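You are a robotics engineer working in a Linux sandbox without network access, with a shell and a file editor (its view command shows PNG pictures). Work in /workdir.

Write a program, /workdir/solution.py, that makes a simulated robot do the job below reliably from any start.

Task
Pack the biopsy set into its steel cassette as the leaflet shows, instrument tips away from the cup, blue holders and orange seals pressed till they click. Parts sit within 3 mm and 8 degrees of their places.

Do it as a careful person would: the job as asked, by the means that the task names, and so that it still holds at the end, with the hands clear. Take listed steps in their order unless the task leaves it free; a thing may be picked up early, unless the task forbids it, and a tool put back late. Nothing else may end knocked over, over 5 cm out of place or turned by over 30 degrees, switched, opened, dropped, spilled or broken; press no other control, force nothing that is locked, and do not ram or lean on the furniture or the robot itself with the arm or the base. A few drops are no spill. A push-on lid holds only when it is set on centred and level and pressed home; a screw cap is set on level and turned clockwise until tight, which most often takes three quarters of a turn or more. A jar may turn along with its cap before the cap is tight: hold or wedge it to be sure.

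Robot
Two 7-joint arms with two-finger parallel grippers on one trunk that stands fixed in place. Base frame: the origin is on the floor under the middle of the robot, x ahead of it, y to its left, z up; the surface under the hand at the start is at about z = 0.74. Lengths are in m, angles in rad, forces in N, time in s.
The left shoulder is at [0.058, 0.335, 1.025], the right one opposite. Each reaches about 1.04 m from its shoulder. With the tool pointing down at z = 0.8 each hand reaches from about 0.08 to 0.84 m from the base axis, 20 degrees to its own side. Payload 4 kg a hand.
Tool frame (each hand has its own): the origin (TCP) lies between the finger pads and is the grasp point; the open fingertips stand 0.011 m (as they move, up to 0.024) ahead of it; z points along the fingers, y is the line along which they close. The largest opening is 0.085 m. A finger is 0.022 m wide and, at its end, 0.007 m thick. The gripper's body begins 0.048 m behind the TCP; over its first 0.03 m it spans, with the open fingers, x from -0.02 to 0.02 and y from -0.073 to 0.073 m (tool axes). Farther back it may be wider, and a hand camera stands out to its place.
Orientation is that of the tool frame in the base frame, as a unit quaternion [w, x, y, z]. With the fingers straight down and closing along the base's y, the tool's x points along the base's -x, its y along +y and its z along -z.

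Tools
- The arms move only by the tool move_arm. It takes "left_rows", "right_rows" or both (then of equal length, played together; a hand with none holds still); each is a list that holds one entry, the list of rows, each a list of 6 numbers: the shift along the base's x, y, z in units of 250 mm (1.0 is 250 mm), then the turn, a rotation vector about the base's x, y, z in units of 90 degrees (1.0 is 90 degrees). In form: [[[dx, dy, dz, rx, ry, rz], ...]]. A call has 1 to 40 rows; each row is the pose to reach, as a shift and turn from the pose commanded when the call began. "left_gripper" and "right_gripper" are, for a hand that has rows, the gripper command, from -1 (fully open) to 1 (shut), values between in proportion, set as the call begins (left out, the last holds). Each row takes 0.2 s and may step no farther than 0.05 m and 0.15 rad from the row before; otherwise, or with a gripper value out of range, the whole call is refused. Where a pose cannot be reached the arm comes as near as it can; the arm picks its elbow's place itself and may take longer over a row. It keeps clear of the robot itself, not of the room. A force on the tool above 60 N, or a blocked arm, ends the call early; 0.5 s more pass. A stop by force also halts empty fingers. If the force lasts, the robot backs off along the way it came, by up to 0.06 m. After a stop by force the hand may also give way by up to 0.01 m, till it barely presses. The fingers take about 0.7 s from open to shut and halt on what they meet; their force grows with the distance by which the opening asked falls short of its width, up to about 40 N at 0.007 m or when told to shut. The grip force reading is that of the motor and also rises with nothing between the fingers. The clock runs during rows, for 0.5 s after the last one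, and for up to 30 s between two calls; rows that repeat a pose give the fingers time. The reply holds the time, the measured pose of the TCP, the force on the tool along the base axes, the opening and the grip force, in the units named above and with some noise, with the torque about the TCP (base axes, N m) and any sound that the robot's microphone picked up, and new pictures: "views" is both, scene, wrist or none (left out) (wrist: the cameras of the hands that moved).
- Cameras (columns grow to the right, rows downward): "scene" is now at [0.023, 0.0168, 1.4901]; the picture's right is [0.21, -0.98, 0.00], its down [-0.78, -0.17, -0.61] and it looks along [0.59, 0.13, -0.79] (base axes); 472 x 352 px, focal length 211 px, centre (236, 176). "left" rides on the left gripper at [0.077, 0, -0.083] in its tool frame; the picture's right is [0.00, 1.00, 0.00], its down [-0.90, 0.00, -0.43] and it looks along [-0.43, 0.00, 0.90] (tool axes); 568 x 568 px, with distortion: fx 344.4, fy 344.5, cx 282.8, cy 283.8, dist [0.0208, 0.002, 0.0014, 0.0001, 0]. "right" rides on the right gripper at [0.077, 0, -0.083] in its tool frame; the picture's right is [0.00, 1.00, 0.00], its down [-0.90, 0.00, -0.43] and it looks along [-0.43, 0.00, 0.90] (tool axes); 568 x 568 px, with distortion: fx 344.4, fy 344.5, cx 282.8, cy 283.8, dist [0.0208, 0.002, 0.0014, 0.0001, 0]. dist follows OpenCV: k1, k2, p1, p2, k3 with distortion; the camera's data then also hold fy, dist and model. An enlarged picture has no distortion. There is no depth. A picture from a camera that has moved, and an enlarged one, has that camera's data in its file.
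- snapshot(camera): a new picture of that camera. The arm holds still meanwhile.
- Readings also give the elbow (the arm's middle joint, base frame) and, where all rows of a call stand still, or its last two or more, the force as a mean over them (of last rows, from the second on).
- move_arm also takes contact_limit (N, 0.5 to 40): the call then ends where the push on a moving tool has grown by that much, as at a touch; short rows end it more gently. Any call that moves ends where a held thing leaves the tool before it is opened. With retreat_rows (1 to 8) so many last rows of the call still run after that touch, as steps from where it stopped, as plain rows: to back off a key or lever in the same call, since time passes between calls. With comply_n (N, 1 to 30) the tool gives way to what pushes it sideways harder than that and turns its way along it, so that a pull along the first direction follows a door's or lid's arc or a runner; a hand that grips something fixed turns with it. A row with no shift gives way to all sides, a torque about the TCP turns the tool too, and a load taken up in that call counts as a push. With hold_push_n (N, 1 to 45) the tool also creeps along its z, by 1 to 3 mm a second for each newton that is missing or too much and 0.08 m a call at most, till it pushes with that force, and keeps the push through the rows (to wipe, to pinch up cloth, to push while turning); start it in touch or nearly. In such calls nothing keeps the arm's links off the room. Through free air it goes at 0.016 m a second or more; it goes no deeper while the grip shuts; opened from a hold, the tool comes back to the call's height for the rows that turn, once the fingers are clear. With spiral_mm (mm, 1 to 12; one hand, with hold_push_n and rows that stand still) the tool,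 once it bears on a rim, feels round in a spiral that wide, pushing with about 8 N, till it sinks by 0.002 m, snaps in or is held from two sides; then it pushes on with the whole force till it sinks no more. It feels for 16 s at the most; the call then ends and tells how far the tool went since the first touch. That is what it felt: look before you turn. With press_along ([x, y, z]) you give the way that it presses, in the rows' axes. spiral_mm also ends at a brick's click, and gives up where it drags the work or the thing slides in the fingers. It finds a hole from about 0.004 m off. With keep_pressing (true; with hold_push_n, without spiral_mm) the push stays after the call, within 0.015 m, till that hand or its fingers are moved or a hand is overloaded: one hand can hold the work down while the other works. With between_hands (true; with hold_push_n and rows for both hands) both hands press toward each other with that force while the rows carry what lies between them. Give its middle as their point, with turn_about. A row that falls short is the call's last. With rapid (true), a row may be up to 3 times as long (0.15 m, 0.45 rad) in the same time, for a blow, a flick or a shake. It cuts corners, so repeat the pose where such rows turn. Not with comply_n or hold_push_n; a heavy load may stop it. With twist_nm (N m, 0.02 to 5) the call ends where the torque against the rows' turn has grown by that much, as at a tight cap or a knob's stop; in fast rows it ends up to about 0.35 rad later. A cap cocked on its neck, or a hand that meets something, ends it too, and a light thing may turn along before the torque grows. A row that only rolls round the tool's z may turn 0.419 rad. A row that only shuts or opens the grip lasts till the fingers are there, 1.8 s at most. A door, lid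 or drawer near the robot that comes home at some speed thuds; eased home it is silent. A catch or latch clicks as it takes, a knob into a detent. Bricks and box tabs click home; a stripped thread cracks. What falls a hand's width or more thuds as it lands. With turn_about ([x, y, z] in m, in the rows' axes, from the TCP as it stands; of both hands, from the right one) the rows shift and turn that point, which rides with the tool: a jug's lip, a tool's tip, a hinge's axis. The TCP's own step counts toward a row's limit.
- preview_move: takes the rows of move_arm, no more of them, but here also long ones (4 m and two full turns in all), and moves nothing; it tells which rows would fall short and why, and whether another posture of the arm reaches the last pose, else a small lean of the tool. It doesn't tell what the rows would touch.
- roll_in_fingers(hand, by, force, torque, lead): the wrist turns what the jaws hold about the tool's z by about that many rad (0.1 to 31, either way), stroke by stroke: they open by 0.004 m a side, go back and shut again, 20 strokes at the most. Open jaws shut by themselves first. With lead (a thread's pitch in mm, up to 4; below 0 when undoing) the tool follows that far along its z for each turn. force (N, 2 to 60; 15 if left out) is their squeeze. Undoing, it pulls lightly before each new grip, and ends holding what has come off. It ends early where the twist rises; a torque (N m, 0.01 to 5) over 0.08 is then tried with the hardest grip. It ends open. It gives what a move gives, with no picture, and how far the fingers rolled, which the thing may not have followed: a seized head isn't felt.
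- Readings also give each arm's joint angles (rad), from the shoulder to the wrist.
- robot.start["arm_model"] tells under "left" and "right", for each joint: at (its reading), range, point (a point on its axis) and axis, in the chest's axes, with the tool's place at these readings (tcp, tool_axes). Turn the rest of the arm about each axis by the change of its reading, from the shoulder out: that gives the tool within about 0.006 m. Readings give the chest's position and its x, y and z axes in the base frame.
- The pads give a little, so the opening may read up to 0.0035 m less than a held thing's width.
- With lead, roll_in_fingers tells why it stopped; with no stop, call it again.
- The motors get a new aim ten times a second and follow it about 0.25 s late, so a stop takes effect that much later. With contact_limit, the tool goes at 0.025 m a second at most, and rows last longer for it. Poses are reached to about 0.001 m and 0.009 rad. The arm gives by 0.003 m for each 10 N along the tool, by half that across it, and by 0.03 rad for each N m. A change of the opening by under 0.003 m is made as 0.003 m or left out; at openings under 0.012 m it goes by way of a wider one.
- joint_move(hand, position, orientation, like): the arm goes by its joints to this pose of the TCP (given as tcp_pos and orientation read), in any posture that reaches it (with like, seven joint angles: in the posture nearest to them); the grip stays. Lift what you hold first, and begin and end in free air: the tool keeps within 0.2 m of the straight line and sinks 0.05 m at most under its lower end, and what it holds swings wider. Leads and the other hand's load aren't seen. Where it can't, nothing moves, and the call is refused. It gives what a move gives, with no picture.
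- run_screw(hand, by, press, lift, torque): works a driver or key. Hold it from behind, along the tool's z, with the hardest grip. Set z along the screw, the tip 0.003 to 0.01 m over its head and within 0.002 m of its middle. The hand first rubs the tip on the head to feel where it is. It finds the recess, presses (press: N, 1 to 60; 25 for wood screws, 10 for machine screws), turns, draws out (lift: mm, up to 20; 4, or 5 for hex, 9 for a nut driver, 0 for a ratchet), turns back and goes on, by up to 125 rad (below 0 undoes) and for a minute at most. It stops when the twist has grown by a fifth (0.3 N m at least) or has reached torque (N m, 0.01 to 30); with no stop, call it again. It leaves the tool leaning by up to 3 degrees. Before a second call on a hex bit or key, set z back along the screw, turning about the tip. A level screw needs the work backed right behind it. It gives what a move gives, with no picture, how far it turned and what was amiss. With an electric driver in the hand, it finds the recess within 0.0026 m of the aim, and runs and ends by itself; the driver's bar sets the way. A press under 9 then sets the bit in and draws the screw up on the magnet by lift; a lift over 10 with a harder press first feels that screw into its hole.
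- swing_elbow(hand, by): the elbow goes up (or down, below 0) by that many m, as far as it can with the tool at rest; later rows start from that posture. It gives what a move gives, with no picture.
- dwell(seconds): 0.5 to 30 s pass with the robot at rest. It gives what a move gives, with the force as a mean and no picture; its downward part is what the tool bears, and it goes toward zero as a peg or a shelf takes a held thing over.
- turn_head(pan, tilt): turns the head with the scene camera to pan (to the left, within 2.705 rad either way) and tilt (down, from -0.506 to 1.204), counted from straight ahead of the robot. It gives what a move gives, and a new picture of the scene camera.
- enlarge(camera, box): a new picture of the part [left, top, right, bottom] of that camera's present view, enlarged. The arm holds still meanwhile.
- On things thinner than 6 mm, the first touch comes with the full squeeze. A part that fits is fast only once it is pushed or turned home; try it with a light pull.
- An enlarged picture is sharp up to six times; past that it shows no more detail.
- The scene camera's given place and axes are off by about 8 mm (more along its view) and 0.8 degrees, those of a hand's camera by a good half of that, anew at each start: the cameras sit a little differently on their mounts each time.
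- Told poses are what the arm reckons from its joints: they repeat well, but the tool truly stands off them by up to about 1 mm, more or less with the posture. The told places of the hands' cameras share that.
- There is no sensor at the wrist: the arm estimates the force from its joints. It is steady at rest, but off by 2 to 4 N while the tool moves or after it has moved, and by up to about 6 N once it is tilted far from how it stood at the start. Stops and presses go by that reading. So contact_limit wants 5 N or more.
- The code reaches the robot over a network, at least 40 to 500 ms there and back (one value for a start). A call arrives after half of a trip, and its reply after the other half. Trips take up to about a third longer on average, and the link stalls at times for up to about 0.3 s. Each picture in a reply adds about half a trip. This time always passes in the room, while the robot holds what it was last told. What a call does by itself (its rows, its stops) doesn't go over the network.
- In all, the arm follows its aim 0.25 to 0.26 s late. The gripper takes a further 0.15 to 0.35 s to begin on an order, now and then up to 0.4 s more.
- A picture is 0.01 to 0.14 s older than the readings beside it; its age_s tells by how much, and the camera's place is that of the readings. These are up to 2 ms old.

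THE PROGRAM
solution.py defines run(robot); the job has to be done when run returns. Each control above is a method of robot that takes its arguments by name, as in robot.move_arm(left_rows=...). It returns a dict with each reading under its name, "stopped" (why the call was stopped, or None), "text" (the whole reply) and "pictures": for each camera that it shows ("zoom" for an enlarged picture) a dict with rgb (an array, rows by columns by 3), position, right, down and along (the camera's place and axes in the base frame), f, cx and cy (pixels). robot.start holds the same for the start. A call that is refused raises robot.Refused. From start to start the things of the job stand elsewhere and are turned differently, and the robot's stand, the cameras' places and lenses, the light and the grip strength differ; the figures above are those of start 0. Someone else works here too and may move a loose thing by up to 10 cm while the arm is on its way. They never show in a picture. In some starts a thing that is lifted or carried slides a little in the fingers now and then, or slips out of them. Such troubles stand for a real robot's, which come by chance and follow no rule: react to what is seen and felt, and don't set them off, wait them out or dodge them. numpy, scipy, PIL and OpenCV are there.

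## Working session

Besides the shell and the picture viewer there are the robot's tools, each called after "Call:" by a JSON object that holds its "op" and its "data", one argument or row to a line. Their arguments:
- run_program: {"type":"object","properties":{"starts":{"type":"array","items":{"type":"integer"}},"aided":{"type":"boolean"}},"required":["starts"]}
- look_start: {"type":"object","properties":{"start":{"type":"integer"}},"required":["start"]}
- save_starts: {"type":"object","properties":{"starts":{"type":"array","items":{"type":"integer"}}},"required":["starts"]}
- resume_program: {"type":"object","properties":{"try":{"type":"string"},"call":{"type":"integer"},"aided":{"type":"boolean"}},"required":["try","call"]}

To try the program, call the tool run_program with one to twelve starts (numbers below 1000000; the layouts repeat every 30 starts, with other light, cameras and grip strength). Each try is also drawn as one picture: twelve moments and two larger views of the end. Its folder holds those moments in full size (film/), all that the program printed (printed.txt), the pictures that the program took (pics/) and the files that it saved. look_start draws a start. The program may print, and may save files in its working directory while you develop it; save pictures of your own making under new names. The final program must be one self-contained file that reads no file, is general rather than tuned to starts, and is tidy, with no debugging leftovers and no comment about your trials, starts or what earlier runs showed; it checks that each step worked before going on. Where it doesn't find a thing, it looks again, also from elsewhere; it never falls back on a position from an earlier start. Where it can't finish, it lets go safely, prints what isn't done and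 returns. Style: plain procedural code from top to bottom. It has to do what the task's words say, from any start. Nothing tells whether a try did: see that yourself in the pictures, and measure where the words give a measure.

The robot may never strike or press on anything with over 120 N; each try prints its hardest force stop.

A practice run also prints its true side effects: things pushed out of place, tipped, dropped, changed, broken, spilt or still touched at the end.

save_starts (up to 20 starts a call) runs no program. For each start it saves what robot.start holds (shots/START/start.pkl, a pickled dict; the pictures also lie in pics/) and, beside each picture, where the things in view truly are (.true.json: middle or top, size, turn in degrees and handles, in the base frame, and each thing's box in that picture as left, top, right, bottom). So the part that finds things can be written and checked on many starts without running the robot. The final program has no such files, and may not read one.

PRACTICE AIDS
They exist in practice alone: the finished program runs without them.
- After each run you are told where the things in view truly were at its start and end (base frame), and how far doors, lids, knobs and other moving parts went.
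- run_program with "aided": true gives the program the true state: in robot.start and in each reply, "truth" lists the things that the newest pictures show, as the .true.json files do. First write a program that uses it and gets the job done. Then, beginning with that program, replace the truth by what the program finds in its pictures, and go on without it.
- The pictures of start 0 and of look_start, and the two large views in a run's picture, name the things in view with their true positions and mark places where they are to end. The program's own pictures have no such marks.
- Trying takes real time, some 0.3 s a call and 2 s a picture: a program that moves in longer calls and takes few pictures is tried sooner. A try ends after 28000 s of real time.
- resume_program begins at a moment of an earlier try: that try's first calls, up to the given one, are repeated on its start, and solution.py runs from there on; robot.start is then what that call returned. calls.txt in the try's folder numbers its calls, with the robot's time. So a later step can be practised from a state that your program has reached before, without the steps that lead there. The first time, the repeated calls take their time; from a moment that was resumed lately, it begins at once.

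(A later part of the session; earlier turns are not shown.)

```bash
cd /workdir && cat src/a_base.py src/b_shapes.py src/c_arm.py
```

```text
"""Packs the biopsy set into its cassette in the order of the leaflet.

Poses are 4 x 4 matrices in the base frame and lengths are in m; shapes are written in mm.
"""
import itertools
import pickle, time  #D

import cv2
import numpy as np
from scipy.optimize import least_squares
from scipy.spatial import ConvexHull, cKDTree
from scipy.spatial.transform import Rotation

MM = 0.001
X, Y, Z = np.eye(3)
HANDS = ("left", "right")
SIDE = {"left": 1, "right": -1}

state = {}


class Trouble(Exception):
    """A step did not work out and has to be tried afresh."""


def note(*words):  #D
    with open("log.txt", "a") as f:  #D
        print("%6.1f" % state.get("reply", {}).get("time", 0), "%5.0f" % time.process_time(), *words, file=f)  #D
def brief(pose):  #D
    return "%s %s" % (np.round(pose[:3, 3] / MM, 1).tolist(), np.round(np.degrees(rotvec(pose)), 1).tolist())  #D
TRUE = {"white bush": "white guide bush", "black bush": "black guide bush", "pink bush": "pink guide bush", "cup": "small steel cup", "vial": "steam indicator vial", "seal": "tamper seal", "block": "silicone guide block", "bar": "notched silicone bar", "lid": "cassette lid", "purple gauge": "depth gauge", "red probe": "ball probe", "green tamper": "tissue tamper", "yellow obturator": "blunt obturator"}  #D
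def versus(name, pose):  #D
    c = SHAPES[name]["corners"]  #D
    centre = apply(pose, (c.max(0) + c.min(0)) / 2)  #D
    ts = [t for t in state.get("truth") or [] if t["name"] == TRUE[name]]  #D
    if not ts: return ""  #D
    t = min(ts, key=lambda t: length(centre - t["centre"]))  #D
    return "TRUE est-true %s yaw %s tilt %s (est %.1f)" % (np.round((centre - t["centre"]) / MM, 1).tolist(), t["yaw"], t["tilt"], angle_between(pose[:3, 2], Z))  #D
# ---------------------------------------------------------------- geometry

def shift(x=0.0, y=0.0, z=0.0):
    pose = np.eye(4)
    pose[:3, 3] = x, y, z
    return pose


def spin(vector):
    pose = np.eye(4)
    pose[:3, :3] = cv2.Rodrigues(np.asarray(vector, float))[0]
    return pose


def turn(axis, degrees):
    return spin(axis * np.radians(degrees))


def rotvec(pose):
    return Rotation.from_matrix(pose[:3, :3]).as_rotvec()


def inverse(pose):
    return np.linalg.inv(pose)


def apply(pose, points):
    return points @ pose[:3, :3].T + pose[:3, 3]


def placed_at(pose, point):
    pose = pose.copy()
    pose[:3, 3] = point
    return pose


def length(vectors):
    return np.linalg.norm(vectors, axis=-1)


def unit(vectors):
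    return vectors / np.maximum(length(vectors), 1e-12)[..., None]


def heading(vector):
    return np.degrees(np.arctan2(vector[1], vector[0]))


def angle_between(a, b):
    return np.degrees(np.arccos(np.clip(unit(a) @ unit(b), -1, 1)))


def nudge(step):
    """The small motion made of three shifts and a rotation vector."""
    return shift(*step[:3]) @ spin(step[3:6])


# ---------------------------------------------------------------- shapes: unions of convex solids

def solid(corners):
    """A convex solid: corners, face planes and points along the edges (place, direction, two normals)."""
    corners = np.array(corners, float) * MM
    hull = ConvexHull(corners)
    spacing = np.clip(np.ptp(corners, axis=0).max() / 45, 1.2 * MM, 6 * MM)
    edges = []
    for facet, neighbours in enumerate(hull.neighbors):
        for k, neighbour in enumerate(neighbours):
            n1, n2 = hull.equations[[facet, neighbour], :3]
            if neighbour > facet and n1 @ n2 < 0.9999:
                a, b = corners[np.delete(hull.simplices[facet], k)]
                count = round(length(b - a) / spacing)
                edges += [(a + (b - a) * (i + 0.5) / count, unit(b - a), n1, n2) for i in range(count)]
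    return {"corners": corners, "planes": np.unique(hull.equations.round(6), axis=0), "edges": np.array(edges)}


def box(x, y, z):
    return solid(list(itertools.product(x, y, z)))


def slab(x, y, half_x, half_y, z):
    return box((x - half_x, x + half_x), (y - half_y, y + half_y), z)


def drum(*rings, x=0, y=0):
    """A solid of revolution through rings of (radius, height)."""
    sides = 16 if rings[0][0] < 6 else 32
    angles = np.arange(sides) * 2 * np.pi / sides
    return solid([(x + r * np.cos(a), y + r * np.sin(a), z) for r, z in rings for a in angles])


def disc(radius, z, x=0, y=0):
    """The rim of a hole in a face."""
    return drum((radius, z - 0.04), (radius, z + 0.04), x=x, y=y)


def shape(*solids, colour=None):
    """Joins solids, the first of which bears the colour, and drops the edges along their joints."""
    kept = []
    for piece in solids:
        edges = piece["edges"]
        for neighbour in solids:
            for normal in (2, 3):
                probe = np.c_[edges[:, 0] + 0.2 * MM * edges[:, normal], np.ones(len(edges))]
                buried = (probe @ neighbour["planes"].T).max(axis=1) < 0.01 * MM
                edges = edges[~buried | (np.ptp(piece["corners"][:, 2]) < 0.1 * MM)]
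        kept.append(edges)
    corners = np.vstack([piece["corners"] for piece in solids])
    return {"solids": solids, "edges": np.vstack(kept), "corners": corners, "colour": colour,
            "middle": solids[0]["corners"].mean(axis=0), "size": np.ptp(corners, axis=0).max()}


def tooth(left, right):
    profile = (left, 14), (right, 14), (right, 20), (right - 3, 23), (left + 3, 23), (left, 20)
    return solid([(x, y, z) for x, z in profile for y in (-6, 6)])


def bush(colour):
    return shape(drum((6.5, 16), (6.5, 29)), drum((5, 0), (5, 16)), disc(1.6, 29), colour=colour)


def instrument(colour, *tip):
    return shape(drum((6, -32.5), (7.05, -31), (7.05, 31), (6, 32.5)), drum((3, -54), (3, 54)), *tip, colour=colour)


BLUE = (50, 100, 148)
SHAPES = {
    "block": shape(slab(0, 0, 36, 12, (0, 15)), *[disc(5.4, 15, x) for x in (-25, 0, 25)], colour=BLUE),
    "bar": shape(slab(0, 0, 62, 6, (0, 14)),
                 *[tooth(max(x - 11.3, -62), min(x + 11.3, 62)) for x in range(-60, 61, 30)], colour=BLUE),
    "red probe": instrument((150, 35, 35), drum((1.3, 54), (1.3, 64)), drum((2.4, 64), (2.4, 69))),
    "yellow obturator": instrument((190, 150, 30), drum((3, 54), (3, 61), (1.2, 69))),
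    "green tamper": instrument((35, 115, 55), drum((1.7, 54), (1.7, 65)), drum((4.5, 65), (4.5, 69))),
    "purple gauge": instrument((105, 70, 140), drum((5, 54.5), (5, 59.5)), drum((1.2, 59.5), (1.2, 69))),
    "white bush": bush((180, 177, 171)),
    "black bush": bush((36, 36, 36)),
    "pink bush": bush((158, 104, 120)),
    "vial": shape(drum((8, 21.5), (8, 32)), drum((7, 0), (7, 21.5)), colour=(95, 67, 48)),
    "cup": shape(drum((18, 0), (18, 28)), disc(15, 28), colour=(130, 130, 130)),
    "seal": shape(drum((9, 0), (9, 15.5), (7.5, 17)), disc(3.7, 0), colour=(160, 85, 36)),
    "lid": shape(slab(0, 0, 30, 7, (3, 21)), slab(0, 0, 118, 73, (0, 3)), slab(0, 0, 114, 69, (2.96, 3.04)),
                 *[disc(r, 3, x) for r in (4.2, 8.5) for x in (-130, 130)], colour=(50, 103, 105)),
    "floor": shape(slab(0, 0, 73, 118, (-4, 0)), slab(0, 78, 65.5, 9.2, (0, 4)), slab(0, -6, 65.5, 9.2, (0, 4)),
                   slab(-24, -86, 39.5, 15.4, (0, 4)), drum((21.3, 0), (21.3, 5.3), x=42, y=-74),
                   drum((10, 0), (10, 9.3), x=-20, y=-50)),
    "walls": shape(*[piece for s in (-1, 1) for piece in (
        slab(71.5 * s, 0, 1.5, 118, (0, 35.5)), slab(0, 116.5 * s, 70, 1.5, (0, 35.5)),
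        slab(0, 130 * s, 14, 12, (27, 33)), drum((3.3, 33), (3.3, 46), (2.1, 49.3), y=130 * s))]),
    "board": shape(slab(0, 0, 170, 290, (0, 8)), slab(25, -225, 11, 51, (8, 18)), slab(-47, -226, 13, 13, (8, 18)),
                   slab(-116.5, 221, 6, 65, (8, 31)), slab(-32, 221, 6, 65, (8, 31)),
                   *[piece for s in (-1, 1) for piece in (
                       slab(-83, 68 * s, 48, 4, (8, 16)), slab(80, 122 * s, 25, 3, (8, 16)),
                       slab(3, 88 * s, 3, 14, (8, 16)), slab(157, 88 * s, 3, 14, (8, 16)))]),
    "leaflet": shape(solid([(x, y, z) for x, z in ((0, 0), (193, 0), (134, 265)) for y in (-210, 210)])),
    "table": shape(slab(0, 0, 900, 1200, (-50, 0)), slab(680, 0, 300, 1200, (0, 150))),
    "finger": shape(box((-11, 11), (0, 7.5), (-38, 0)),
                    solid([(x, y, z) for x in (-11, 11) for y, z in ((7, -2), (13.5, -7), (14.5, -40), (7, -40))]),
                    solid([(x * w, y, z) for x in (-1, 1) for w, y, z in (
                        (14, 7, -38), (14, 16, -38), (14, 33, -46), (20, 48, -100), (20, 7, -100))])),
    "palm": shape(slab(0, 0, 20, 42, (-92, -48)), drum((43, -380), (43, -92)), slab(-43, 0, 13, 22, (-125, -78)),
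                  slab(81, 0, 19, 24, (-118, -79)), slab(60, 0, 22, 48, (-182, -120))),
}
INSTRUMENTS = ("purple gauge", "green tamper", "yellow obturator", "red probe")
KIND = {"block": "block", "bar": "bar", **{name: "instrument" for name in INSTRUMENTS},
        "white bush": "bush", "black bush": "bush", "pink bush": "bush",
        "vial": "vial", "cup": "cup", "lid": "lid", "seal": "seal"}

# The ways a kind of part can rest, the right way up first, and the turn after which each looks the same.
UPRIGHT, LYING, ON_SIDE, INVERTED = np.eye(4), turn(Y, 90), turn(X, 90), turn(X, 180)
RESTS = {"block": [(UPRIGHT, 180), (ON_SIDE, 360), (INVERTED, 180)],
         "bar": [(UPRIGHT, 180), (ON_SIDE, 360)],
         "instrument": [(LYING, 360)],
         "bush": [(UPRIGHT, 1), (turn(Y, 86), 360), (INVERTED, 1)],
         "vial": [(UPRIGHT, 1), (turn(Y, 87), 360), (INVERTED, 1)],
         "cup": [(UPRIGHT, 1), (LYING, 360), (INVERTED, 1)],
         "seal": [(UPRIGHT, 1), (LYING, 360), (INVERTED, 1)],
         "lid": [(UPRIGHT, 180)]}


def seat(x, y, z, orientation=UPRIGHT):
    return shift(x * MM, y * MM, z * MM) @ orientation


# The leaflet's steps: the part, its place in the cassette and how deep it goes in (mm).
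TIP_LEFT = turn(Z, 90) @ LYING
STEPS = [("block", seat(-24, -86, 0), 4), ("bar", seat(0, 78, 0), 4), ("bar", seat(0, -6, 0), 4),
         *[(name, seat(x, 36, 17, TIP_LEFT), 9) for name, x in zip(INSTRUMENTS, (45, 15, -15, -45))],
         ("white bush", seat(-49, -86, 4), 11), ("black bush", seat(-24, -86, 4), 11), ("pink bush", seat(1, -86, 4), 11),
         ("vial", seat(-20, -50, 0), 9.3), ("cup", seat(42, -74, 0), 5.3), ("lid", seat(0, 0, 35.5, turn(Z, 90)), 14),
         ("seal", seat(0, 130, 38.5), 11), ("seal", seat(0, -130, 38.5), 11)]
CLICKING = ("block", "bar", "seal")
PUSH_FITS = (*CLICKING, "white bush", "black bush", "pink bush")


# ---------------------------------------------------------------- the arms

UPPER_ARM, FOREARM, WRIST = 0.421, 0.3145, 0.3095
JOINT_SIGNS = {"left": np.array([-1, 1, 1, 1, 1, 1, 1]), "right": np.array([1, 1, -1, 1, -1, 1, -1])}
DOWN = turn(X, 180)


def shoulder(hand):
    return np.array([0.06, 0.335 * SIDE[hand], 1.025])


def other(hand):
    return "left" if hand == "right" else "right"


def nearer_hand(point):
    return "left" if point[1] > 0 else "right"


def tool_from_joints(hand, joints):
    a = joints * JOINT_SIGNS[hand]
    pose = shift(*shoulder(hand))
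    for i, link in enumerate((UPPER_ARM, FOREARM, WRIST)):
        pose = pose @ spin(Z * a[2 * i]) @ spin(Y * a[2 * i + 1]) @ shift(z=link)
    return pose @ spin(Z * (a[6] + np.pi))


def postures(hand, tools):
    """Elbow-up joint angles for many tool poses, and how strained each is (inf: out of reach)."""
    span = tools[:, :3, 3] - WRIST * tools[:, :3, 2] - shoulder(hand)
    distance = length(span)
    bend = np.arccos(np.clip((distance ** 2 - UPPER_ARM ** 2 - FOREARM ** 2) / (2 * UPPER_ARM * FOREARM), -1, 1))
    joints, least = np.zeros((len(tools), 7)), np.full(len(tools), np.inf)
    for swivel in (0 * bend, 0 * bend + 0.6, 0 * bend - 0.6):
        ahead, aside = FOREARM * np.sin(bend) * np.cos(swivel), FOREARM * np.sin(bend) * np.sin(swivel)
        out = np.sqrt(np.maximum(length(span[:, :2]) ** 2 - aside ** 2, 1e-6))
        pan = np.arctan2(span[:, 1], span[:, 0]) - np.arctan2(aside, out)
        pitch = np.arctan2(out, span[:, 2]) - np.arctan2(ahead, UPPER_ARM + FOREARM * np.cos(bend))
        forearm = Rotation.from_euler("ZYZ", np.c_[pan, pitch, swivel]) * Rotation.from_rotvec(np.outer(bend, Y))
        m = (forearm.inv().as_matrix() @ tools[:, :3, :3] * [-1, -1, 1]).transpose(1, 2, 0)
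        twist, flex, roll = np.arctan2(m[1, 2], m[0, 2]), np.arccos(np.clip(m[2, 2], -1, 1)), np.arctan2(m[2, 1], -m[2, 0])
        excess = np.maximum(np.c_[0.8 - bend, flex - 1.7, 0.5 - flex, abs(twist) - 1.5, abs(roll) - 2.2], 0)
        cost = excess @ [4, 3, 6, 1.5, 2] + 0.4 * abs(swivel) + 0.05 * abs(roll)
        better = (cost < least) & (distance > 0.29) & (distance < 0.72)
        better &= (np.abs(np.c_[flex, twist, roll, pan]) < [1.95, 2.6, 2.8, 1.9]).all(axis=1)
        joints[better], least[better] = np.c_[pan, pitch, swivel, bend, twist, flex, roll][better], cost[better]
    return joints * JOINT_SIGNS[hand], least


def strain(hand, tool):
    return postures(hand, tool[None])[1][0]


def within_reach(hand, tool):
    """Draws a pose in toward the shoulder where it would stretch the arm straight."""
    span = tool[:3, 3] - WRIST * tool[:3, 2] - shoulder(hand)
    excess = length(span[:2]) - np.sqrt(max(0.722 ** 2 - span[2] ** 2, 0))
    return shift(*-max(excess, 0) * unit(span[:2])) @ tool


def tool_pose(hand):
    w, x, y, z = state["reply"][hand + "_orientation"]
    return shift(*state["reply"][hand + "_tcp_pos"]) @ spin(Rotation.from_quat([x, y, z, w]).as_rotvec())


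def opening(hand):
    return state["reply"][hand + "_gripper_width"]


def force(hand):
    return np.array(state["reply"][hand + "_ft_force"])


def take_reply(hand, reply, target):
    """Keeps the readings and the commanded pose; tells whether the call ran to its end."""
    state["reply"] = reply
    sounds = " ".join(line for line in reply["text"].splitlines() if line.startswith("heard"))
    state["clicks"] += sounds.count("snap") + sounds.count("click") - sounds.count("pop")
    complete = not reply["stopped"] and "out of reach" not in reply["text"]
    state["aim"][hand] = target if complete else tool_pose(hand)
    extra = [l[:230] for l in reply["text"].splitlines() if not l.startswith(("time", "left_", "right_", "chest", "head ", "left joints", "right joints"))]  #D
    note("    ", hand[0], brief(tool_pose(hand) @ DOWN), "err", np.round((tool_pose(hand) - target)[:3, 3] / MM, 1).tolist(), "F", force(hand).tolist(), "w", opening(hand), reply[hand + "_grasp_force"], *extra)  #D
    return complete


def move(hand, *targets, width=None, step=0.04, rest=0, **options):
    """Moves in straight lines through the targets; the fingers set off for the width at once."""
    path = [state["aim"][hand]]
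    for target in targets or path[:1]:
        last = path[-1]
        way, swing = (target - last)[:3, 3], rotvec(target @ inverse(last))
        count = int(max(length(way) / step, length(swing) / 0.13)) + 1
        path += [placed_at(spin(swing * share) @ last, last[:3, 3] + way * share) for share in np.arange(1, count + 1) / count]
    path += path[-1:] * rest
    if width is not None:
        options[hand + "_gripper"] = float(np.clip(1 - 2 * width / 0.085, -1, 1))
    while len(path) > 1:
        rows = []
        for pose in path[1:41]:
            rows.append([*(pose - path[0])[:3, 3] / 0.25, *rotvec(pose @ inverse(path[0])) / (np.pi / 2)])
            if length(rows[-1][3:]) > 1.5:
                break
        path = path[len(rows):]
        options[hand + "_rows"] = [np.array(rows).tolist()]
        if not take_reply(hand, state["robot"].move_arm(**options), path[0]):
            return False
    return True


def swing_to(hand, target):
    """Goes to a pose in free air by the joints."""
    x, y, z, w = Rotation.from_matrix(target[:3, :3]).as_quat().tolist()
    reply = state["robot"].joint_move(hand=hand, position=target[:3, 3].tolist(), orientation=[w, x, y, z],
                                      like=postures(hand, target[None])[0][0].tolist())
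    return take_reply(hand, reply, target)


def outward(hand, point, lean, roll=0, sideways=0):
    """A tool orientation that leans away from the shoulder, with the camera on the far side."""
    return turn(Z, heading(point - shoulder(hand))) @ turn(Y, -lean) @ turn(X, sideways) @ turn(Z, roll) @ DOWN


# ---------------------------------------------------------------- keeping clear of things

def fingertip(width):
    """How far ahead of the TCP the fingertips stand."""
    return np.interp(width, [0, 0.036, 0.06, 0.085], [0.024, 0.023, 0.019, 0.0108])


def fingers(tool, width):
    return [("finger", tool @ turn(Z, angle) @ shift(0, width / 2, fingertip(width))) for angle in (0, 180)]


def skin(name, spacing):
    """Points spread over the surface of a shape."""
    points = [SHAPES[name]["corners"], SHAPES[name]["edges"][::2, 0]]
    for piece in SHAPES[name]["solids"]:
        ranges = [np.arange(values.min() + spacing / 2, values.max(), spacing) for values in piece["corners"].T]
        grid = np.stack(np.meshgrid(*ranges), axis=-1).reshape(-1, 3)
        heights = grid @ piece["planes"][:, :3].T + piece["planes"][:, 3]
        height, normal = heights.max(axis=1), piece["planes"][heights.argmax(axis=1), :3]
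        points.append((grid - height[:, None] * normal)[(height < 0) & (height > -spacing)])
    return np.vstack(points)


FINGER_SKIN, PALM_SKIN = skin("finger", 7 * MM), skin("palm", 14 * MM)


def gripper_points(width):
    return np.vstack([PALM_SKIN] + [apply(pose, FINGER_SKIN) for _, pose in fingers(np.eye(4), width)])


def fixtures():
    frames = {"table": "board", "board": "board", "floor": "cassette", "walls": "cassette", "leaflet": "leaflet"}
    return [(name, state[frame]) for name, frame in frames.items() if frame in state]


def packed_things():
    return [(name, state["cassette"] @ pose) for name, pose in state["packed"]]


def surroundings(but=None):
    return fixtures() + packed_things() + [(part["name"], part["pose"]) for part in state["loose"] if part is not but]


def obstacles(things):
    """The things' solids, each drawn down to the ground: bounding boxes and planes."""
    bounds, planes = [], []
    for name, pose in things:
        for piece in SHAPES[name]["solids"]:
            corners, normals = apply(pose, piece["corners"]), piece["planes"][:, :3] @ pose[:3, :3].T
            normals[:, 2] = np.maximum(normals[:, 2], 0)
            normals = np.vstack([unit(normals[length(normals) > 0.05]), Z])
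            bounds.append([[*corners.min(axis=0)[:2], 0], corners.max(axis=0)])
            planes.append((normals.T, (corners @ normals.T).max(axis=0)))
    return np.array(bounds).reshape(-1, 2, 3) + [[-15 * MM], [15 * MM]], planes


def gaps(points, solids):
    """How far the points stay from each solid near them; below zero they are inside."""
    bounds, planes = solids
    result = [15 * MM]
    for i in np.flatnonzero(((bounds[:, 0] < points.max(axis=0)) & (bounds[:, 1] > points.min(axis=0))).all(axis=1)):
        near = points[points[:, 2] < bounds[i, 1, 2]]
        near = near[((near > bounds[i, 0]) & (near < bounds[i, 1])).all(axis=1)]
        if len(near):
            result.append((near @ planes[i][0] - planes[i][1]).max(axis=1).min())
    return np.array(result)


def held_pose(hand):
    return tool_pose(hand) @ state["held"][hand]["pose"]


def safe_way(hand, target, width):
    """Waypoints to a pose that turn the tool as its joints would and pass over or in front of things."""
    start, begin, end = state["aim"][hand], np.array(state["reply"][hand + "_joint angles"]), postures(hand, target[None])[0][0]
    count = int(max(length((target - start)[:3, 3]) / 0.03, np.abs(end - begin).max() / 0.15,
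                    length(rotvec(target @ inverse(start))) / 0.11)) + 2
    errors = [rotvec(pose @ inverse(tool_from_joints(hand, joints))) for pose, joints in ((start, begin), (target, end))]
    way = np.array([placed_at(spin(errors[0] * (1 - s) + errors[1] * s) @ tool_from_joints(hand, begin * (1 - s) + end * s),
                              (start * (1 - s) + target * s)[:3, 3]) for s in np.linspace(0, 1, count)])
    body, idle = gripper_points(max(width, opening(hand))), other(hand)
    if hand in state["held"]:
        held = state["held"][hand]
        body = np.vstack([body, apply(held["pose"], SHAPES[held["name"]]["edges"][:, 0])])
    things = surroundings() + [("palm", tool_pose(idle)), *fingers(tool_pose(idle), opening(idle))]
    solids = obstacles(things + ([(state["held"][idle]["name"], held_pose(idle))] if idle in state["held"] else []))
    for rise, back in sorted(itertools.product(np.arange(0, 0.33, 0.015), (0, 0.06, 0.12, 0.2)), key=sum):
        raised = way.copy()
        raised[:, 2, 3] = np.maximum(way[:, 2, 3], way[:, 2, 3].min() + rise)
        detour = raised.copy()
        detour[:, 0, 3] = np.minimum(way[:, 0, 3], way[:, 0, 3].max() - back)
        path = [within_reach(hand, pose) for pose in (raised[0], *detour, raised[-1])]
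        if all(gaps(apply((a + b) / 2, body), solids).min() > 7 * MM and gaps(apply(b, body), solids).min() > 7 * MM
               for a, b in zip(path[:1] + path, path)):
            way = [b for a, b in zip([start] + path, path) if not np.allclose(a, b, atol=1e-5)]
            pauses = [[b] * 2 * int(b[2, 3] > a[2, 3] + 5 * MM) for a, b in ((start, path[0]), (target, path[-1]))]
            return pauses[0] + way + pauses[1] + [target]
    raise Trouble("no clear way")


def travel(hand, target, width=None):
    """Brings a hand through free air to a pose."""
    way = safe_way(hand, target, width or 0)
    if not move(hand, *way, width=width):
        if state["reply"]["stopped"]:
            raise Trouble("stopped on the way")
        note("    short of the way, going by joints")  #D
        above = shift(z=0.07) @ target
        if not (move(hand, shift(z=0.07) @ tool_pose(hand)) and swing_to(hand, above) and move(hand, target)):
            raise Trouble("out of reach")


def park(hand):
    spot = np.array([0.36, 0.52 * SIDE[hand], 1.03])
    if length(tool_pose(hand)[:3, 3] - spot) > 0.02:
        travel(hand, placed_at(outward(hand, spot, -5), spot))


def is_clear(hand, tool):
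    return gaps(apply(tool, gripper_points(opening(hand))), obstacles(surroundings())).min() > 12 * MM
```

```bash
cd /workdir && cat src/d_cam.py src/e_see.py
```

```text
# ---------------------------------------------------------------- the hand cameras

TABLE_HEIGHT, FLOOR_HEIGHT = 0.74, 0.012
HOLE_PITCH, HOLE_ROWS, ROWS_UNDER_RIBS = 11 * MM, np.array([5, 9]), (0, 8)


def told_camera(picture):
    axes = np.array([picture["right"], picture["down"], picture["along"]]).T
    return shift(*picture["position"]) @ spin(Rotation.from_matrix(axes).as_rotvec())


def project(view, points):
    local = apply(inverse(view["camera"]), points)
    return view["centre"] + view["f"] * local[..., :2] / np.maximum(local[..., 2:], 1e-3)


def cast(view, pixels, height):
    """Where the rays through these pixels meet a level plane."""
    pixels = np.atleast_2d(pixels)
    rays = np.c_[(pixels - view["centre"]) / view["f"], np.ones(len(pixels))] @ view["camera"][:3, :3].T
    eye = view["camera"][:3, 3]
    return eye + rays * (height - eye[2]) / np.minimum(rays[:, 2:], -0.05)


def rectify(view, image, plane, half, pixel):
    """The picture as it falls on the x-y plane of a pose; that origin is the middle pixel."""
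    count = np.round(np.multiply(half, [1, 1]) / pixel).astype(int)
    cells = np.array([[pixel, 0, -count[0] * pixel], [0, pixel, -count[1] * pixel], [0, 0, 0], [0, 0, 1]])
    lens = np.array([[view["f"], 0, view["centre"][0]], [0, view["f"], view["centre"][1]], [0, 0, 1]])
    excess = pixel / pixel_size(view, plane[:3, 3])
    if excess > 1.3:
        image = cv2.GaussianBlur(image, (0, 0), 0.4 * excess)
    return cv2.warpPerspective(image, lens @ (inverse(view["camera"]) @ plane)[:3] @ cells, tuple(2 * count + 1),
                               flags=cv2.INTER_LINEAR | cv2.WARP_INVERSE_MAP, borderMode=cv2.BORDER_REPLICATE)


def pixel_size(view, point):
    return length(point - view["camera"][:3, 3]) / view["f"]


def photo(hand, point, half):
    """Lets the arm come to rest and takes an enlarged picture that reaches `half` to each side of a point."""
    state["reply"] = state["robot"].dwell(seconds=0.7)
    lens = state["lens"][hand]
    size = len(lens["rgb"])
    whole = {"camera": tool_pose(hand) @ state["mount"][hand] @ state["skew"][hand],
             "f": lens["f"], "centre": np.array([lens["cx"], lens["cy"]])}
    reach = np.clip(half * lens["f"] / apply(inverse(whole["camera"]), point)[2], size / 12, size / 2 - 4)
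    middle = np.clip(project(whole, point), reach + 1, size - reach - 1)
    box = np.round([*middle - reach, *middle + reach]).astype(int).tolist()
    reply = state["robot"].enlarge(camera=hand, box=box)
    state["truth"] = reply.get("truth")  #D
    picture = reply["pictures"]["zoom"]
    told = told_camera(picture)
    view = {"rgb": picture["rgb"] * state["balance"][hand], "told": told, "camera": told @ state["skew"][hand],
            "f": picture["f"], "centre": np.array([picture["cx"], picture["cy"]]),
            "tool": tool_pose(hand), "width": opening(hand)}
    state["shots"] = state.get("shots", 0) + 1  #D
    view["n"] = state["shots"]  #D
    pickle.dump({**view, "hand": hand, "rgb": picture["rgb"], "balance": state["balance"][hand], "time": state["reply"]["time"], "state": {k: state[k] for k in state if k not in ("robot", "reply", "lens")}}, open("v%03d.pkl" % view["n"], "wb"))  #D
    note("    photo", view["n"], hand)  #D
    return view


def camera_at(hand, orientation, eye):
    """The tool pose that brings the hand's camera to a point."""
    return placed_at(orientation, eye - apply(orientation, state["mount"][hand][:3, 3]))


def look_from(hand, eye):
    """Brings the camera to a point, looking down as squarely as reach and room allow."""
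    park(other(hand))
    options = []
    for lean, back in itertools.product(range(-17, 49, 5), (-0.08, -0.04, 0, 0.04, 0.08, 0.14)):
        tool = camera_at(hand, outward(hand, eye, lean), eye - back * X)
        options.append((strain(hand, tool) + abs(lean - 18) / 25 + 25 * abs(back), len(options), tool))
    for cost, _, tool in sorted(options):
        if cost < np.inf and is_clear(hand, tool):
            return travel(hand, tool, width=0.085)
    raise Trouble("out of sight")


def floor_holes(view, floor, half):
    """Small round dark spots in the plane of the cassette's floor, as points of that plane."""
    pixel = 0.35 * MM
    grey = cv2.GaussianBlur(rectify(view, view["rgb"].mean(axis=2), floor, half, pixel), (0, 0), 0.8)
    ground = cv2.morphologyEx(grey, cv2.MORPH_CLOSE, cv2.getStructuringElement(cv2.MORPH_ELLIPSE, (15, 15)))
    dark = 1 - grey / (ground + 1)
    _, _, stats, centres = cv2.connectedComponentsWithStats((dark > 0.25).astype(np.uint8))
    wide, high, area = stats[:, 2:].T
    good = (area > 30) & (area < 130) & (np.abs(wide - high) <= 2) & (area > 0.62 * wide * high)
    return np.c_[(centres[good] - np.array(grey.shape[::-1]) // 2) * pixel, np.zeros(good.sum())]


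def grid_points(spots):
    """The spots that have two neighbours at the pitch of the grid and none nearer."""
    if len(spots) < 12:
        return spots[:0]
    gaps = cKDTree(spots).query(spots, 3)[0][:, 1:]
    return spots[(np.abs(gaps / HOLE_PITCH - 1) < 0.08).all(axis=1)]


def match_holes(view, floor):
    """Pairs the holes in a picture with the grid: their places on the floor and their pixels."""
    spots = grid_points(floor_holes(view, floor, (0.085, 0.125)))
    if len(spots) < 12:
        return None
    cells = spots[:, :2] / HOLE_PITCH
    seed = cells[np.argmin(length(cells - np.median(cells, axis=0)))]
    lattice = cells - seed + np.round(seed)
    for reach in (2.5, 4, 6, 9, 25):
        fits = (length(cells - seed) < reach) & (length(lattice - np.round(lattice)) < 0.25)
        if fits.sum() >= 12:
            warp = cv2.findHomography(cells[fits], np.round(lattice[fits]))[0]
            lattice = lattice if warp is None else cv2.perspectiveTransform(cells[None], warp)[0]
    index, fits = np.round(lattice), length(lattice - np.round(lattice)) < 0.1
    best, best_score = None, 10
    for slip in itertools.product(range(-2, 3), repeat=2):
        holes = np.c_[(index - slip) * HOLE_PITCH, np.zeros(len(index))]
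        kept = fits & (np.abs(index - slip) <= HOLE_ROWS).all(axis=1) & ~np.isin((index - slip)[:, 1], ROWS_UNDER_RIBS)
        kept &= ~hidden(apply(floor, holes), view["camera"][:3, 3], [("walls", floor)])
        score = kept.sum() - 2 * length(seed - np.round(seed) + slip)
        if score > best_score:
            best, best_score = (holes[kept], project(view, apply(floor, spots[kept]))), score
    return best


def find_cassette(hand):
    """Looks for the perforated floor from several places and returns its rough pose."""
    for x, y in ((0.6, 0.02), (0.6, 0.25), (0.6, -0.15), (0.42, 0.05)):
        look_from(hand, np.array([x, y, 1.12]))
        level = shift(x + 0.05, y, TABLE_HEIGHT + FLOOR_HEIGHT)
        spots = grid_points(floor_holes(photo(hand, level[:3, 3], 0.24), level, 0.26))
        if len(spots) > 60:
            spots = spots[length(spots - np.median(spots, axis=0)) < 0.14]
            links = spots[cKDTree(spots).query(spots, 2)[1][:, 1]] - spots
            level = level @ spin(Z * np.angle(((links[:, 0] + 1j * links[:, 1]) ** 4).sum()) / 4)
            local = apply(inverse(placed_at(level, 0)), spots)
            return level @ shift(*np.percentile(local, [3, 97], axis=0).mean(axis=0))
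    raise Trouble("the cassette is not to be seen")


def calibrate(hand):
    """Finds how the camera sits on its hand, and the cassette's pose, from views of the floor's holes."""
    floor, sights, guess = state["cassette"], [], np.zeros(10)
    spread = np.array([5 * MM] * 3 + [0.01] * 3 + [0.02, 0.02, 5 * MM, 0.1])

    def floor_for(x):
        return floor @ shift(*x[6:9]) @ spin(Z * x[9])

    def misfit(x):
        errors = [(project({**view, "camera": view["told"] @ nudge(x)}, apply(floor_for(x), holes)) - pixels).ravel()
                  * pixel_size(view, floor[:3, 3]) / MM / np.sqrt(len(holes)) for view, holes, pixels in sights]
        return np.concatenate(errors + [0.1 * x / spread])

    for lean, roll, sideways, distance in ((25, 0, 0, 0.33), (22, 80, 0, 0.27), (12, 130, 0, 0.3),
                                           (32, 0, 22, 0.25), (32, 0, -22, 0.27), (18, -85, 0, 0.26)):
        for extra in (0, 6, 12, 18):
            orientation = outward(hand, floor[:3, 3], lean + extra, roll, sideways)
            sight = apply(orientation @ placed_at(state["mount"][hand], 0), unit(np.array([0, -0.12, 1])))
            tool = camera_at(hand, orientation, floor[:3, 3] - distance * sight)
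            if strain(hand, tool) < 2.5:
                break
        else:
            continue
        travel(hand, tool)
        view = photo(hand, floor[:3, 3], 0.125)
        match = match_holes(view, floor_for(guess))
        if match is not None:
            sights.append((view, *match))
            guess = least_squares(misfit, guess, loss="soft_l1", f_scale=0.02, x_scale=spread).x
            state["skew"][hand] = nudge(guess)
            note("calib", len(match[0]), np.round(guess / MM, 1).tolist(), "rms", np.round(np.sqrt((misfit(guess)[:-10] ** 2).sum() / len(sights)), 3))  #D
    if len(sights) < 4:
        raise Trouble("too few views of the cassette's floor")
    state["cassette"] = floor_for(guess)
    view = {**sights[0][0], "camera": sights[0][0]["told"] @ state["skew"][hand]}
    steel = np.median(rectify(view, view["rgb"], state["cassette"], (0.05, 0.09), MM).reshape(-1, 3), axis=0)
    state["balance"][hand] = state["balance"][hand] * steel.mean() / steel
    note("cassette", brief(state["cassette"]), "steel", steel, "skew", brief(state["skew"][hand]))  #D


def sight_cassette(view):
    """Corrects the cassette's pose by the holes that a near view shows."""
    floor = state["cassette"]
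    spots = floor_holes(view, floor, (0.064, 0.108))
    slip = np.angle(np.exp(2j * np.pi * spots / HOLE_PITCH).sum(axis=0)) / (2 * np.pi) * HOLE_PITCH
    holes = np.round((spots - slip) / HOLE_PITCH) * HOLE_PITCH
    near = length(spots - slip - holes) < 2.5 * MM
    holes, pixels = holes[near], project(view, apply(floor, spots[near]))

    def floor_for(x):
        return floor @ shift(*x[:3] * MM) @ turn(Z, x[3])

    def errors(x):
        return (apply(inverse(floor_for(x)), cast(view, pixels, floor_for(x)[2, 3])) - holes)[:, :2] / MM

    if len(holes) >= 8:
        x = least_squares(lambda x: np.r_[errors(x).ravel(), x * [0.02, 0.02, 0.5, 0.15]], [*slip / MM, 0],
                          loss="cauchy", f_scale=0.2).x
        agreeing = np.sum(length(errors(x)) < 0.35)
        note("    cassette", len(holes), agreeing, np.round(x, 2).tolist())  #D
        if agreeing >= max(8, len(holes) / 2):
            state["cassette"] = floor_for(x)


# ---------------------------------------------------------------- finding things in pictures

def hidden(points, eye, things):
    """Which points these things keep from the eye's sight."""
    covered = np.zeros(len(points), bool)
    for name, pose in things:
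        local = apply(inverse(pose), points)
        sight = apply(inverse(pose), eye) - local
        for piece in SHAPES[name]["solids"]:
            normals, offsets = piece["planes"][:, :3].T, piece["planes"][:, 3]
            rate = sight @ normals + 1e-12
            crossing = -(local @ normals + offsets + 0.15 * MM) / rate
            covered |= np.where(rate > 0, crossing, 1).min(axis=1) > np.where(rate < 0, crossing, 0).max(axis=1)
    return covered


def in_sight(view, points, things):
    pixels = project(view, points)
    seen = ((pixels > 4) & (pixels < len(view["rgb"]) - 5)).all(axis=1)
    seen[seen] = ~hidden(points[seen], view["camera"][:3, 3], [*things, *fingers(view["tool"], view["width"])])
    return seen


def outline(view, name, pose):
    """The points of a shape's outline and creases that a view shows, and the edges' directions there."""
    points, directions, n1, n2 = SHAPES[name]["edges"].transpose(1, 0, 2)
    sight = apply(inverse(pose), view["camera"][:3, 3]) - points
    faces = (n1 * sight).sum(axis=1) > 0, (n2 * sight).sum(axis=1) > 0
    shown = (faces[0] != faces[1]) | (faces[0] & ((n1 * n2).sum(axis=1) < 0.5))
    points, directions = apply(pose, points[shown]), directions[shown] @ pose[:3, :3].T
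    shown = ~hidden(points, view["camera"][:3, 3], [(name, pose)])
    return points[shown], directions[shown]


def edge_offsets(view, pixels, normals, reach):
    """How far along its normal each pixel's edge lies, within `reach` pixels, and how distinct it is."""
    stride = max(reach / 6, 0.5)
    steps = np.arange(-9, 10) * stride
    image = cv2.GaussianBlur(view["rgb"], (0, 0), max(0.6, 0.7 * stride))
    along = np.c_[-normals[:, 1], normals[:, 0]] * stride
    profile = sum(cv2.remap(image, np.float32((pixels + k * along)[:, None] + steps[:, None] * normals[:, None]),
                            None, cv2.INTER_LINEAR, borderMode=cv2.BORDER_REPLICATE) for k in (-2, 0, 2)) / 3
    slope = length(profile[:, 2:] - profile[:, :-2]) / (length(profile.mean(axis=1))[:, None] + 40)
    before, at, after = slope[:, :-2], slope[:, 1:-1], slope[:, 2:]
    peaks = np.where((at >= before) & (at > after), at, 0)
    best = (peaks / (peaks + 0.08) * np.exp(-(steps[2:-2] / stride / 7) ** 2)).argmax(axis=1)
    before, at, after, peak = (a[np.arange(len(best)), best] for a in (before, at, after, peaks))
    offsets = steps[2:-2][best] + 0.5 * stride * (after - before) / np.maximum(2 * at - before - after, 1e-6)
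    return np.clip(offsets, -8 * stride, 8 * stride), peak ** 2 / (peak ** 2 + 0.03 ** 2)


def refine(views, name, pose, slack, reaches=(4, 2.5, 1.5, 1), axes=np.eye(4), screens=()):
    """Draws a shape onto the edges in the views. Returns its pose and the share of its edges found.

    slack tells how far it may be off along the axes (mm) and about them (degrees).
    """
    slack = np.array(slack) * ([MM] * 3 + [np.pi / 180] * 3)
    frame, start, total = placed_at(axes, apply(pose, SHAPES[name]["middle"])), pose, np.zeros(6)
    for reach in reaches:
        rows, missing, lever = [], 0, placed_at(axes, apply(pose, SHAPES[name]["middle"]))
        for view in views:
            points, directions = outline(view, name, pose)
            seen = in_sight(view, points, screens)
            points, directions, missing = points[seen], directions[seen], missing + np.sum(~seen)
            if len(points) < 12:
                continue
            pixels, scale = project(view, points), pixel_size(view, frame[:3, 3]) / MM
            normals = unit(project(view, points + MM * directions) - pixels) @ [[0, 1], [-1, 0]]
            offsets, weights = edge_offsets(view, pixels, normals, reach / scale)
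            slopes = [((project(view, apply(lever @ nudge(step) @ inverse(lever), points)) - pixels) * normals).sum(axis=1)
                      for step in np.eye(6) * 1e-5]
            rows.append(np.c_[np.transpose(slopes) * 1e5 * scale * slack, offsets * scale, weights,
                              np.full(len(points), max(0.25, 0.7 * scale))])
        if not rows:
            return pose, 0.0
        rows = np.vstack(rows)
        slopes, offsets, weights, fine = rows[:, :6], *rows[:, 6:].T
        step = np.zeros(6)
        for tolerance in (0.6 * reach, 0.4 * reach, 0.25 * reach, 0.2 * reach):
            trust = weights / (1 + ((offsets - slopes @ step) / tolerance) ** 2) ** 2 / tolerance ** 2 * 30 / len(rows)
            step = np.linalg.solve(slopes.T * trust @ slopes + np.eye(6), slopes.T * trust @ offsets - total)
        total += step
        pose = frame @ nudge(total * slack) @ inverse(frame) @ start
    return pose, np.sum(weights * np.exp(-((offsets - slopes @ step) / (2 * fine)) ** 2)) / (len(rows) + 0.25 * missing)


def likeness(rgb, colour):
    """How well pixels match a colour, from 0 to 1; shade counts for little."""
    wanted = np.log(np.float32(colour) + 10)
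    excess = np.log(np.maximum(rgb, 0) + 10) - wanted
    shade = excess.mean(axis=-1)
    hue = length(excess - shade[..., None]) / (0.07 + 0.3 * length(wanted - wanted.mean()))
    return np.exp(-hue ** 2 - (shade / 0.6) ** 2)


def colour_match(view, name, pose):
    """How well the coloured solid of a part agrees with the picture."""
    part = SHAPES[name]
    points = apply(pose, part["middle"] + 0.7 * (part["solids"][0]["edges"][:, 0] - part["middle"]))
    pixels = project(view, points[in_sight(view, points, [])]).round().astype(int)
    return likeness(view["rgb"][pixels[:, 1], pixels[:, 0]], part["colour"]).mean() if len(pixels) else 0.0


def ground_at(point, name=None):
    """The height at which a part rests there: on its stand, the cassette's floor, the board or the table."""
    x, y, _ = apply(inverse(state["board"]), point) / MM
    if name in INSTRUMENTS and abs(x + 74) < 15 and abs(y - 221) < 60:
        level = 17.7
    elif name == "lid" and abs(x + 83) < 40 and abs(y) < 40:
        level = 16
    elif abs(x - 80) < 70 and abs(y) < 115:
        level = 12
    else:
        level = 8 if abs(x) < 170 and abs(y) < 290 else 0
    return state["board"][2, 3] + level * MM


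def stood(name, orientation, spot):
    """The pose of a shape that stands on the ground with its middle over a spot."""
    middle, corners = (apply(orientation, SHAPES[name][key]) for key in ("middle", "corners"))
    return placed_at(orientation, [*(spot - middle)[:2], ground_at(spot, name) - corners[:, 2].min()])


def stood_in_line(view, name, orientation, pixel):
    """The same, with its middle on the ray through a pixel."""
    pose = stood(name, orientation, cast(view, pixel, state["board"][2, 3] + 15 * MM)[0])
    return stood(name, orientation, cast(view, pixel, apply(pose, SHAPES[name]["middle"])[2])[0])


def edge_field(view, plane, half, pixel):
    """The strength and direction of the edges on a plane, as two channels of the doubled angle."""
    image = np.log(cv2.GaussianBlur(rectify(view, view["rgb"], plane, half, pixel), (0, 0), 0.7) + 25)
    slope = (cv2.Sobel(image, cv2.CV_32F, 1, 0) + 1j * cv2.Sobel(image, cv2.CV_32F, 0, 1)) / 8
    field = (slope ** 2).sum(axis=2) / ((np.abs(slope) ** 2).sum(axis=2) + 0.025 ** 2)
    return np.float32(np.dstack([field.real, field.imag]))


def scan(view, name, pixel, orientations, reach):
    """Slides a shape's outline about a pixel in each orientation. Returns scores and poses, best first."""
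    level = shift(*cast(view, pixel, state["board"][2, 3] + 8 * MM)[0])
    cell = np.clip(SHAPES[name]["size"] / 110, 0.7 * MM, 2 * MM)
    radius, leeway = int((0.62 * SHAPES[name]["size"] + 16 * MM) / cell), int(reach / cell)
    field = edge_field(view, level, (radius + leeway) * cell, cell)
    results = []
    for orientation in orientations:
        points, directions = outline(view, name, stood_in_line(view, name, orientation, pixel))
        a, b = ((cast(view, project(view, p), level[2, 3]) - level[:3, 3]) / cell for p in (points, points + MM * directions))
        doubled = 2 * np.arctan2((b - a)[:, 1], (b - a)[:, 0])
        cells = np.clip(a[:, :2].round().astype(int) + radius, 0, 2 * radius)
        kernel = np.zeros((2 * radius + 1, 2 * radius + 1, 2), np.float32)
        np.add.at(kernel, (cells[:, 1], cells[:, 0]), -np.c_[np.cos(doubled), np.sin(doubled)] / len(points))
        _, score, _, (u, v) = cv2.minMaxLoc(cv2.matchTemplate(field, kernel, cv2.TM_CCORR))
        spot = apply(level, np.array([u - leeway, v - leeway, 0]) * cell)
        results.append((score, stood_in_line(view, name, orientation, project(view, spot))))
    return sorted(results, key=lambda result: -result[0])


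def coloured_spots(view, name):
    """The pixels at which a part's colour gathers in a patch of about its size."""
    middle = cast(view, [len(view["rgb"]) / 2] * 2, state["board"][2, 3] + 15 * MM)[0]
    scale = pixel_size(view, middle)
    small = cv2.resize(view["rgb"], None, fx=0.5, fy=0.5, interpolation=cv2.INTER_AREA)
    like = likeness(small, SHAPES[name]["colour"])
    sigma = np.ptp(SHAPES[name]["solids"][0]["corners"], axis=0).max() / 4 / (2 * scale)
    gathered = cv2.GaussianBlur(like, (0, 0), sigma) - cv2.GaussianBlur(like, (0, 0), 2.5 * sigma)
    peaks = (gathered >= cv2.dilate(gathered, np.ones((2 * int(1.5 * sigma) + 3,) * 2))) & (gathered > 0.025)
    pixels = (np.argwhere(peaks)[np.argsort(-gathered[peaks]), ::-1] * 2 + 0.5).reshape(-1, 2)
    spots = cast(view, pixels, middle[2])
    along = apply(inverse(state["board"]), spots)[:, 0]
    return pixels[(along > -0.215) & (along < 0.37) & in_sight(view, spots, screens())][:14 if name == "cup" else 6]


def middle_of(name, pose):
    return apply(pose, SHAPES[name]["middle"])


def core(name, pose):
    """Points inside the coloured solid of a part."""
    return apply(pose, 0.8 * SHAPES[name]["solids"][0]["edges"][:, 0] + 0.2 * SHAPES[name]["middle"])


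def overlap(first, second):
    return cKDTree(core(*first)).query(core(*second))[0].min() < 2.5 * MM or length(middle_of(*first) - middle_of(*second)) < 11 * MM


def possible(name, pose, solids):
    """Whether a part could be there: on the table, and inside no fixture and no packed part."""
    upper = core(name, pose)
    upper = upper[upper[:, 2] >= np.percentile(upper[:, 2], 75)]
    return (apply(inverse(state["board"]), middle_of(name, pose))[0] > -0.212 and gaps(upper, solids).min() > -0.5 * MM
            and not any(overlap((name, pose), thing) for thing in packed_things() if thing[0] == name))


def screens():
    return [thing for thing in fixtures() if thing[0] in ("walls", "leaflet")]


def fit_loose(views, name, pose):
    tilt = 7 if name in ("bar", "block") else 4
    pose, quality = refine(views, name, pose, (5, 5, 3, tilt, tilt, 5), screens=screens())
    quality *= min(1, 0.4 + max(colour_match(view, name, pose) for view in views)) * (0.8 if pose[2, 2] < -0.7 else 1)
    return {"name": name, "pose": pose, "quality": quality}


def detect(view, name, any_way_up=False):
    """All that looks like this part in a view."""
    size, solids = SHAPES[name]["size"], obstacles(fixtures() + packed_things())
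    step = int(np.clip(0.6 / size, 3, 15))
    found = []
    for pixel in coloured_spots(view, name):
        for rest, period in RESTS[KIND[name]][:3 if any_way_up else 1 if name == "cup" else 2]:
            ranked = scan(view, name, pixel, [turn(Z, yaw) @ rest for yaw in range(0, period, step)], 0.2 * size + 6 * MM)
            turned_round = [r for r in ranked if angle_between(r[1][:3, 2], ranked[0][1][:3, 2]) > 120]
            for score, pose in ranked[:1] + turned_round[:1]:
                if score > 0.2 and colour_match(view, name, pose) > 0.15 and possible(name, pose, solids):
                    found.append(fit_loose([view], name, pose))
    return [part for part in found if part["quality"] > 0.3 and possible(name, part["pose"], solids)]


def count_loose(name):
    """How many parts of this name are not yet packed."""
    return [step[0] for step in STEPS].count(name) - [thing[0] for thing in state["packed"]].count(name)


def remember(found):
    """Keeps, of the old and the new sightings, the best that agree with the set and with each other."""
    kept = []
    for part in sorted(found + state["loose"], key=lambda part: -part["quality"]):
        refuted = any(name == part["name"] and length(spot - middle_of(name, part["pose"])) < 10 * MM
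                      and part["quality"] < quality + 0.1 for name, spot, quality in state["refuted"])
        if not refuted and [k["name"] for k in kept].count(part["name"]) < count_loose(part["name"]) and not any(
                overlap((part["name"], part["pose"]), (k["name"], k["pose"])) for k in kept):
            kept.append(part)
    state["loose"] = kept


def forget(part):
    state["loose"] = [kept for kept in state["loose"] if kept is not part]


def take_stock(view, but=None, any_way_up=None):
    """Brings the list of loose parts up to date with a view; what it fails to show counts as doubtful."""
    for part in state["loose"]:
        if part["name"] != but and in_sight(view, core(part["name"], part["pose"]), screens()).mean() > 0.8:
            part["quality"] = max(0.2, fit_loose([view], part["name"], part["pose"])["quality"])
    remember([part for name in KIND if name != but and count_loose(name) for part in detect(view, name, name == any_way_up)])
    note("stock", "; ".join("%s %.2f %s" % (p["name"], p["quality"], np.round(middle_of(p["name"], p["pose"]) / MM).astype(int).tolist()) for p in state["loose"]))  #D
```

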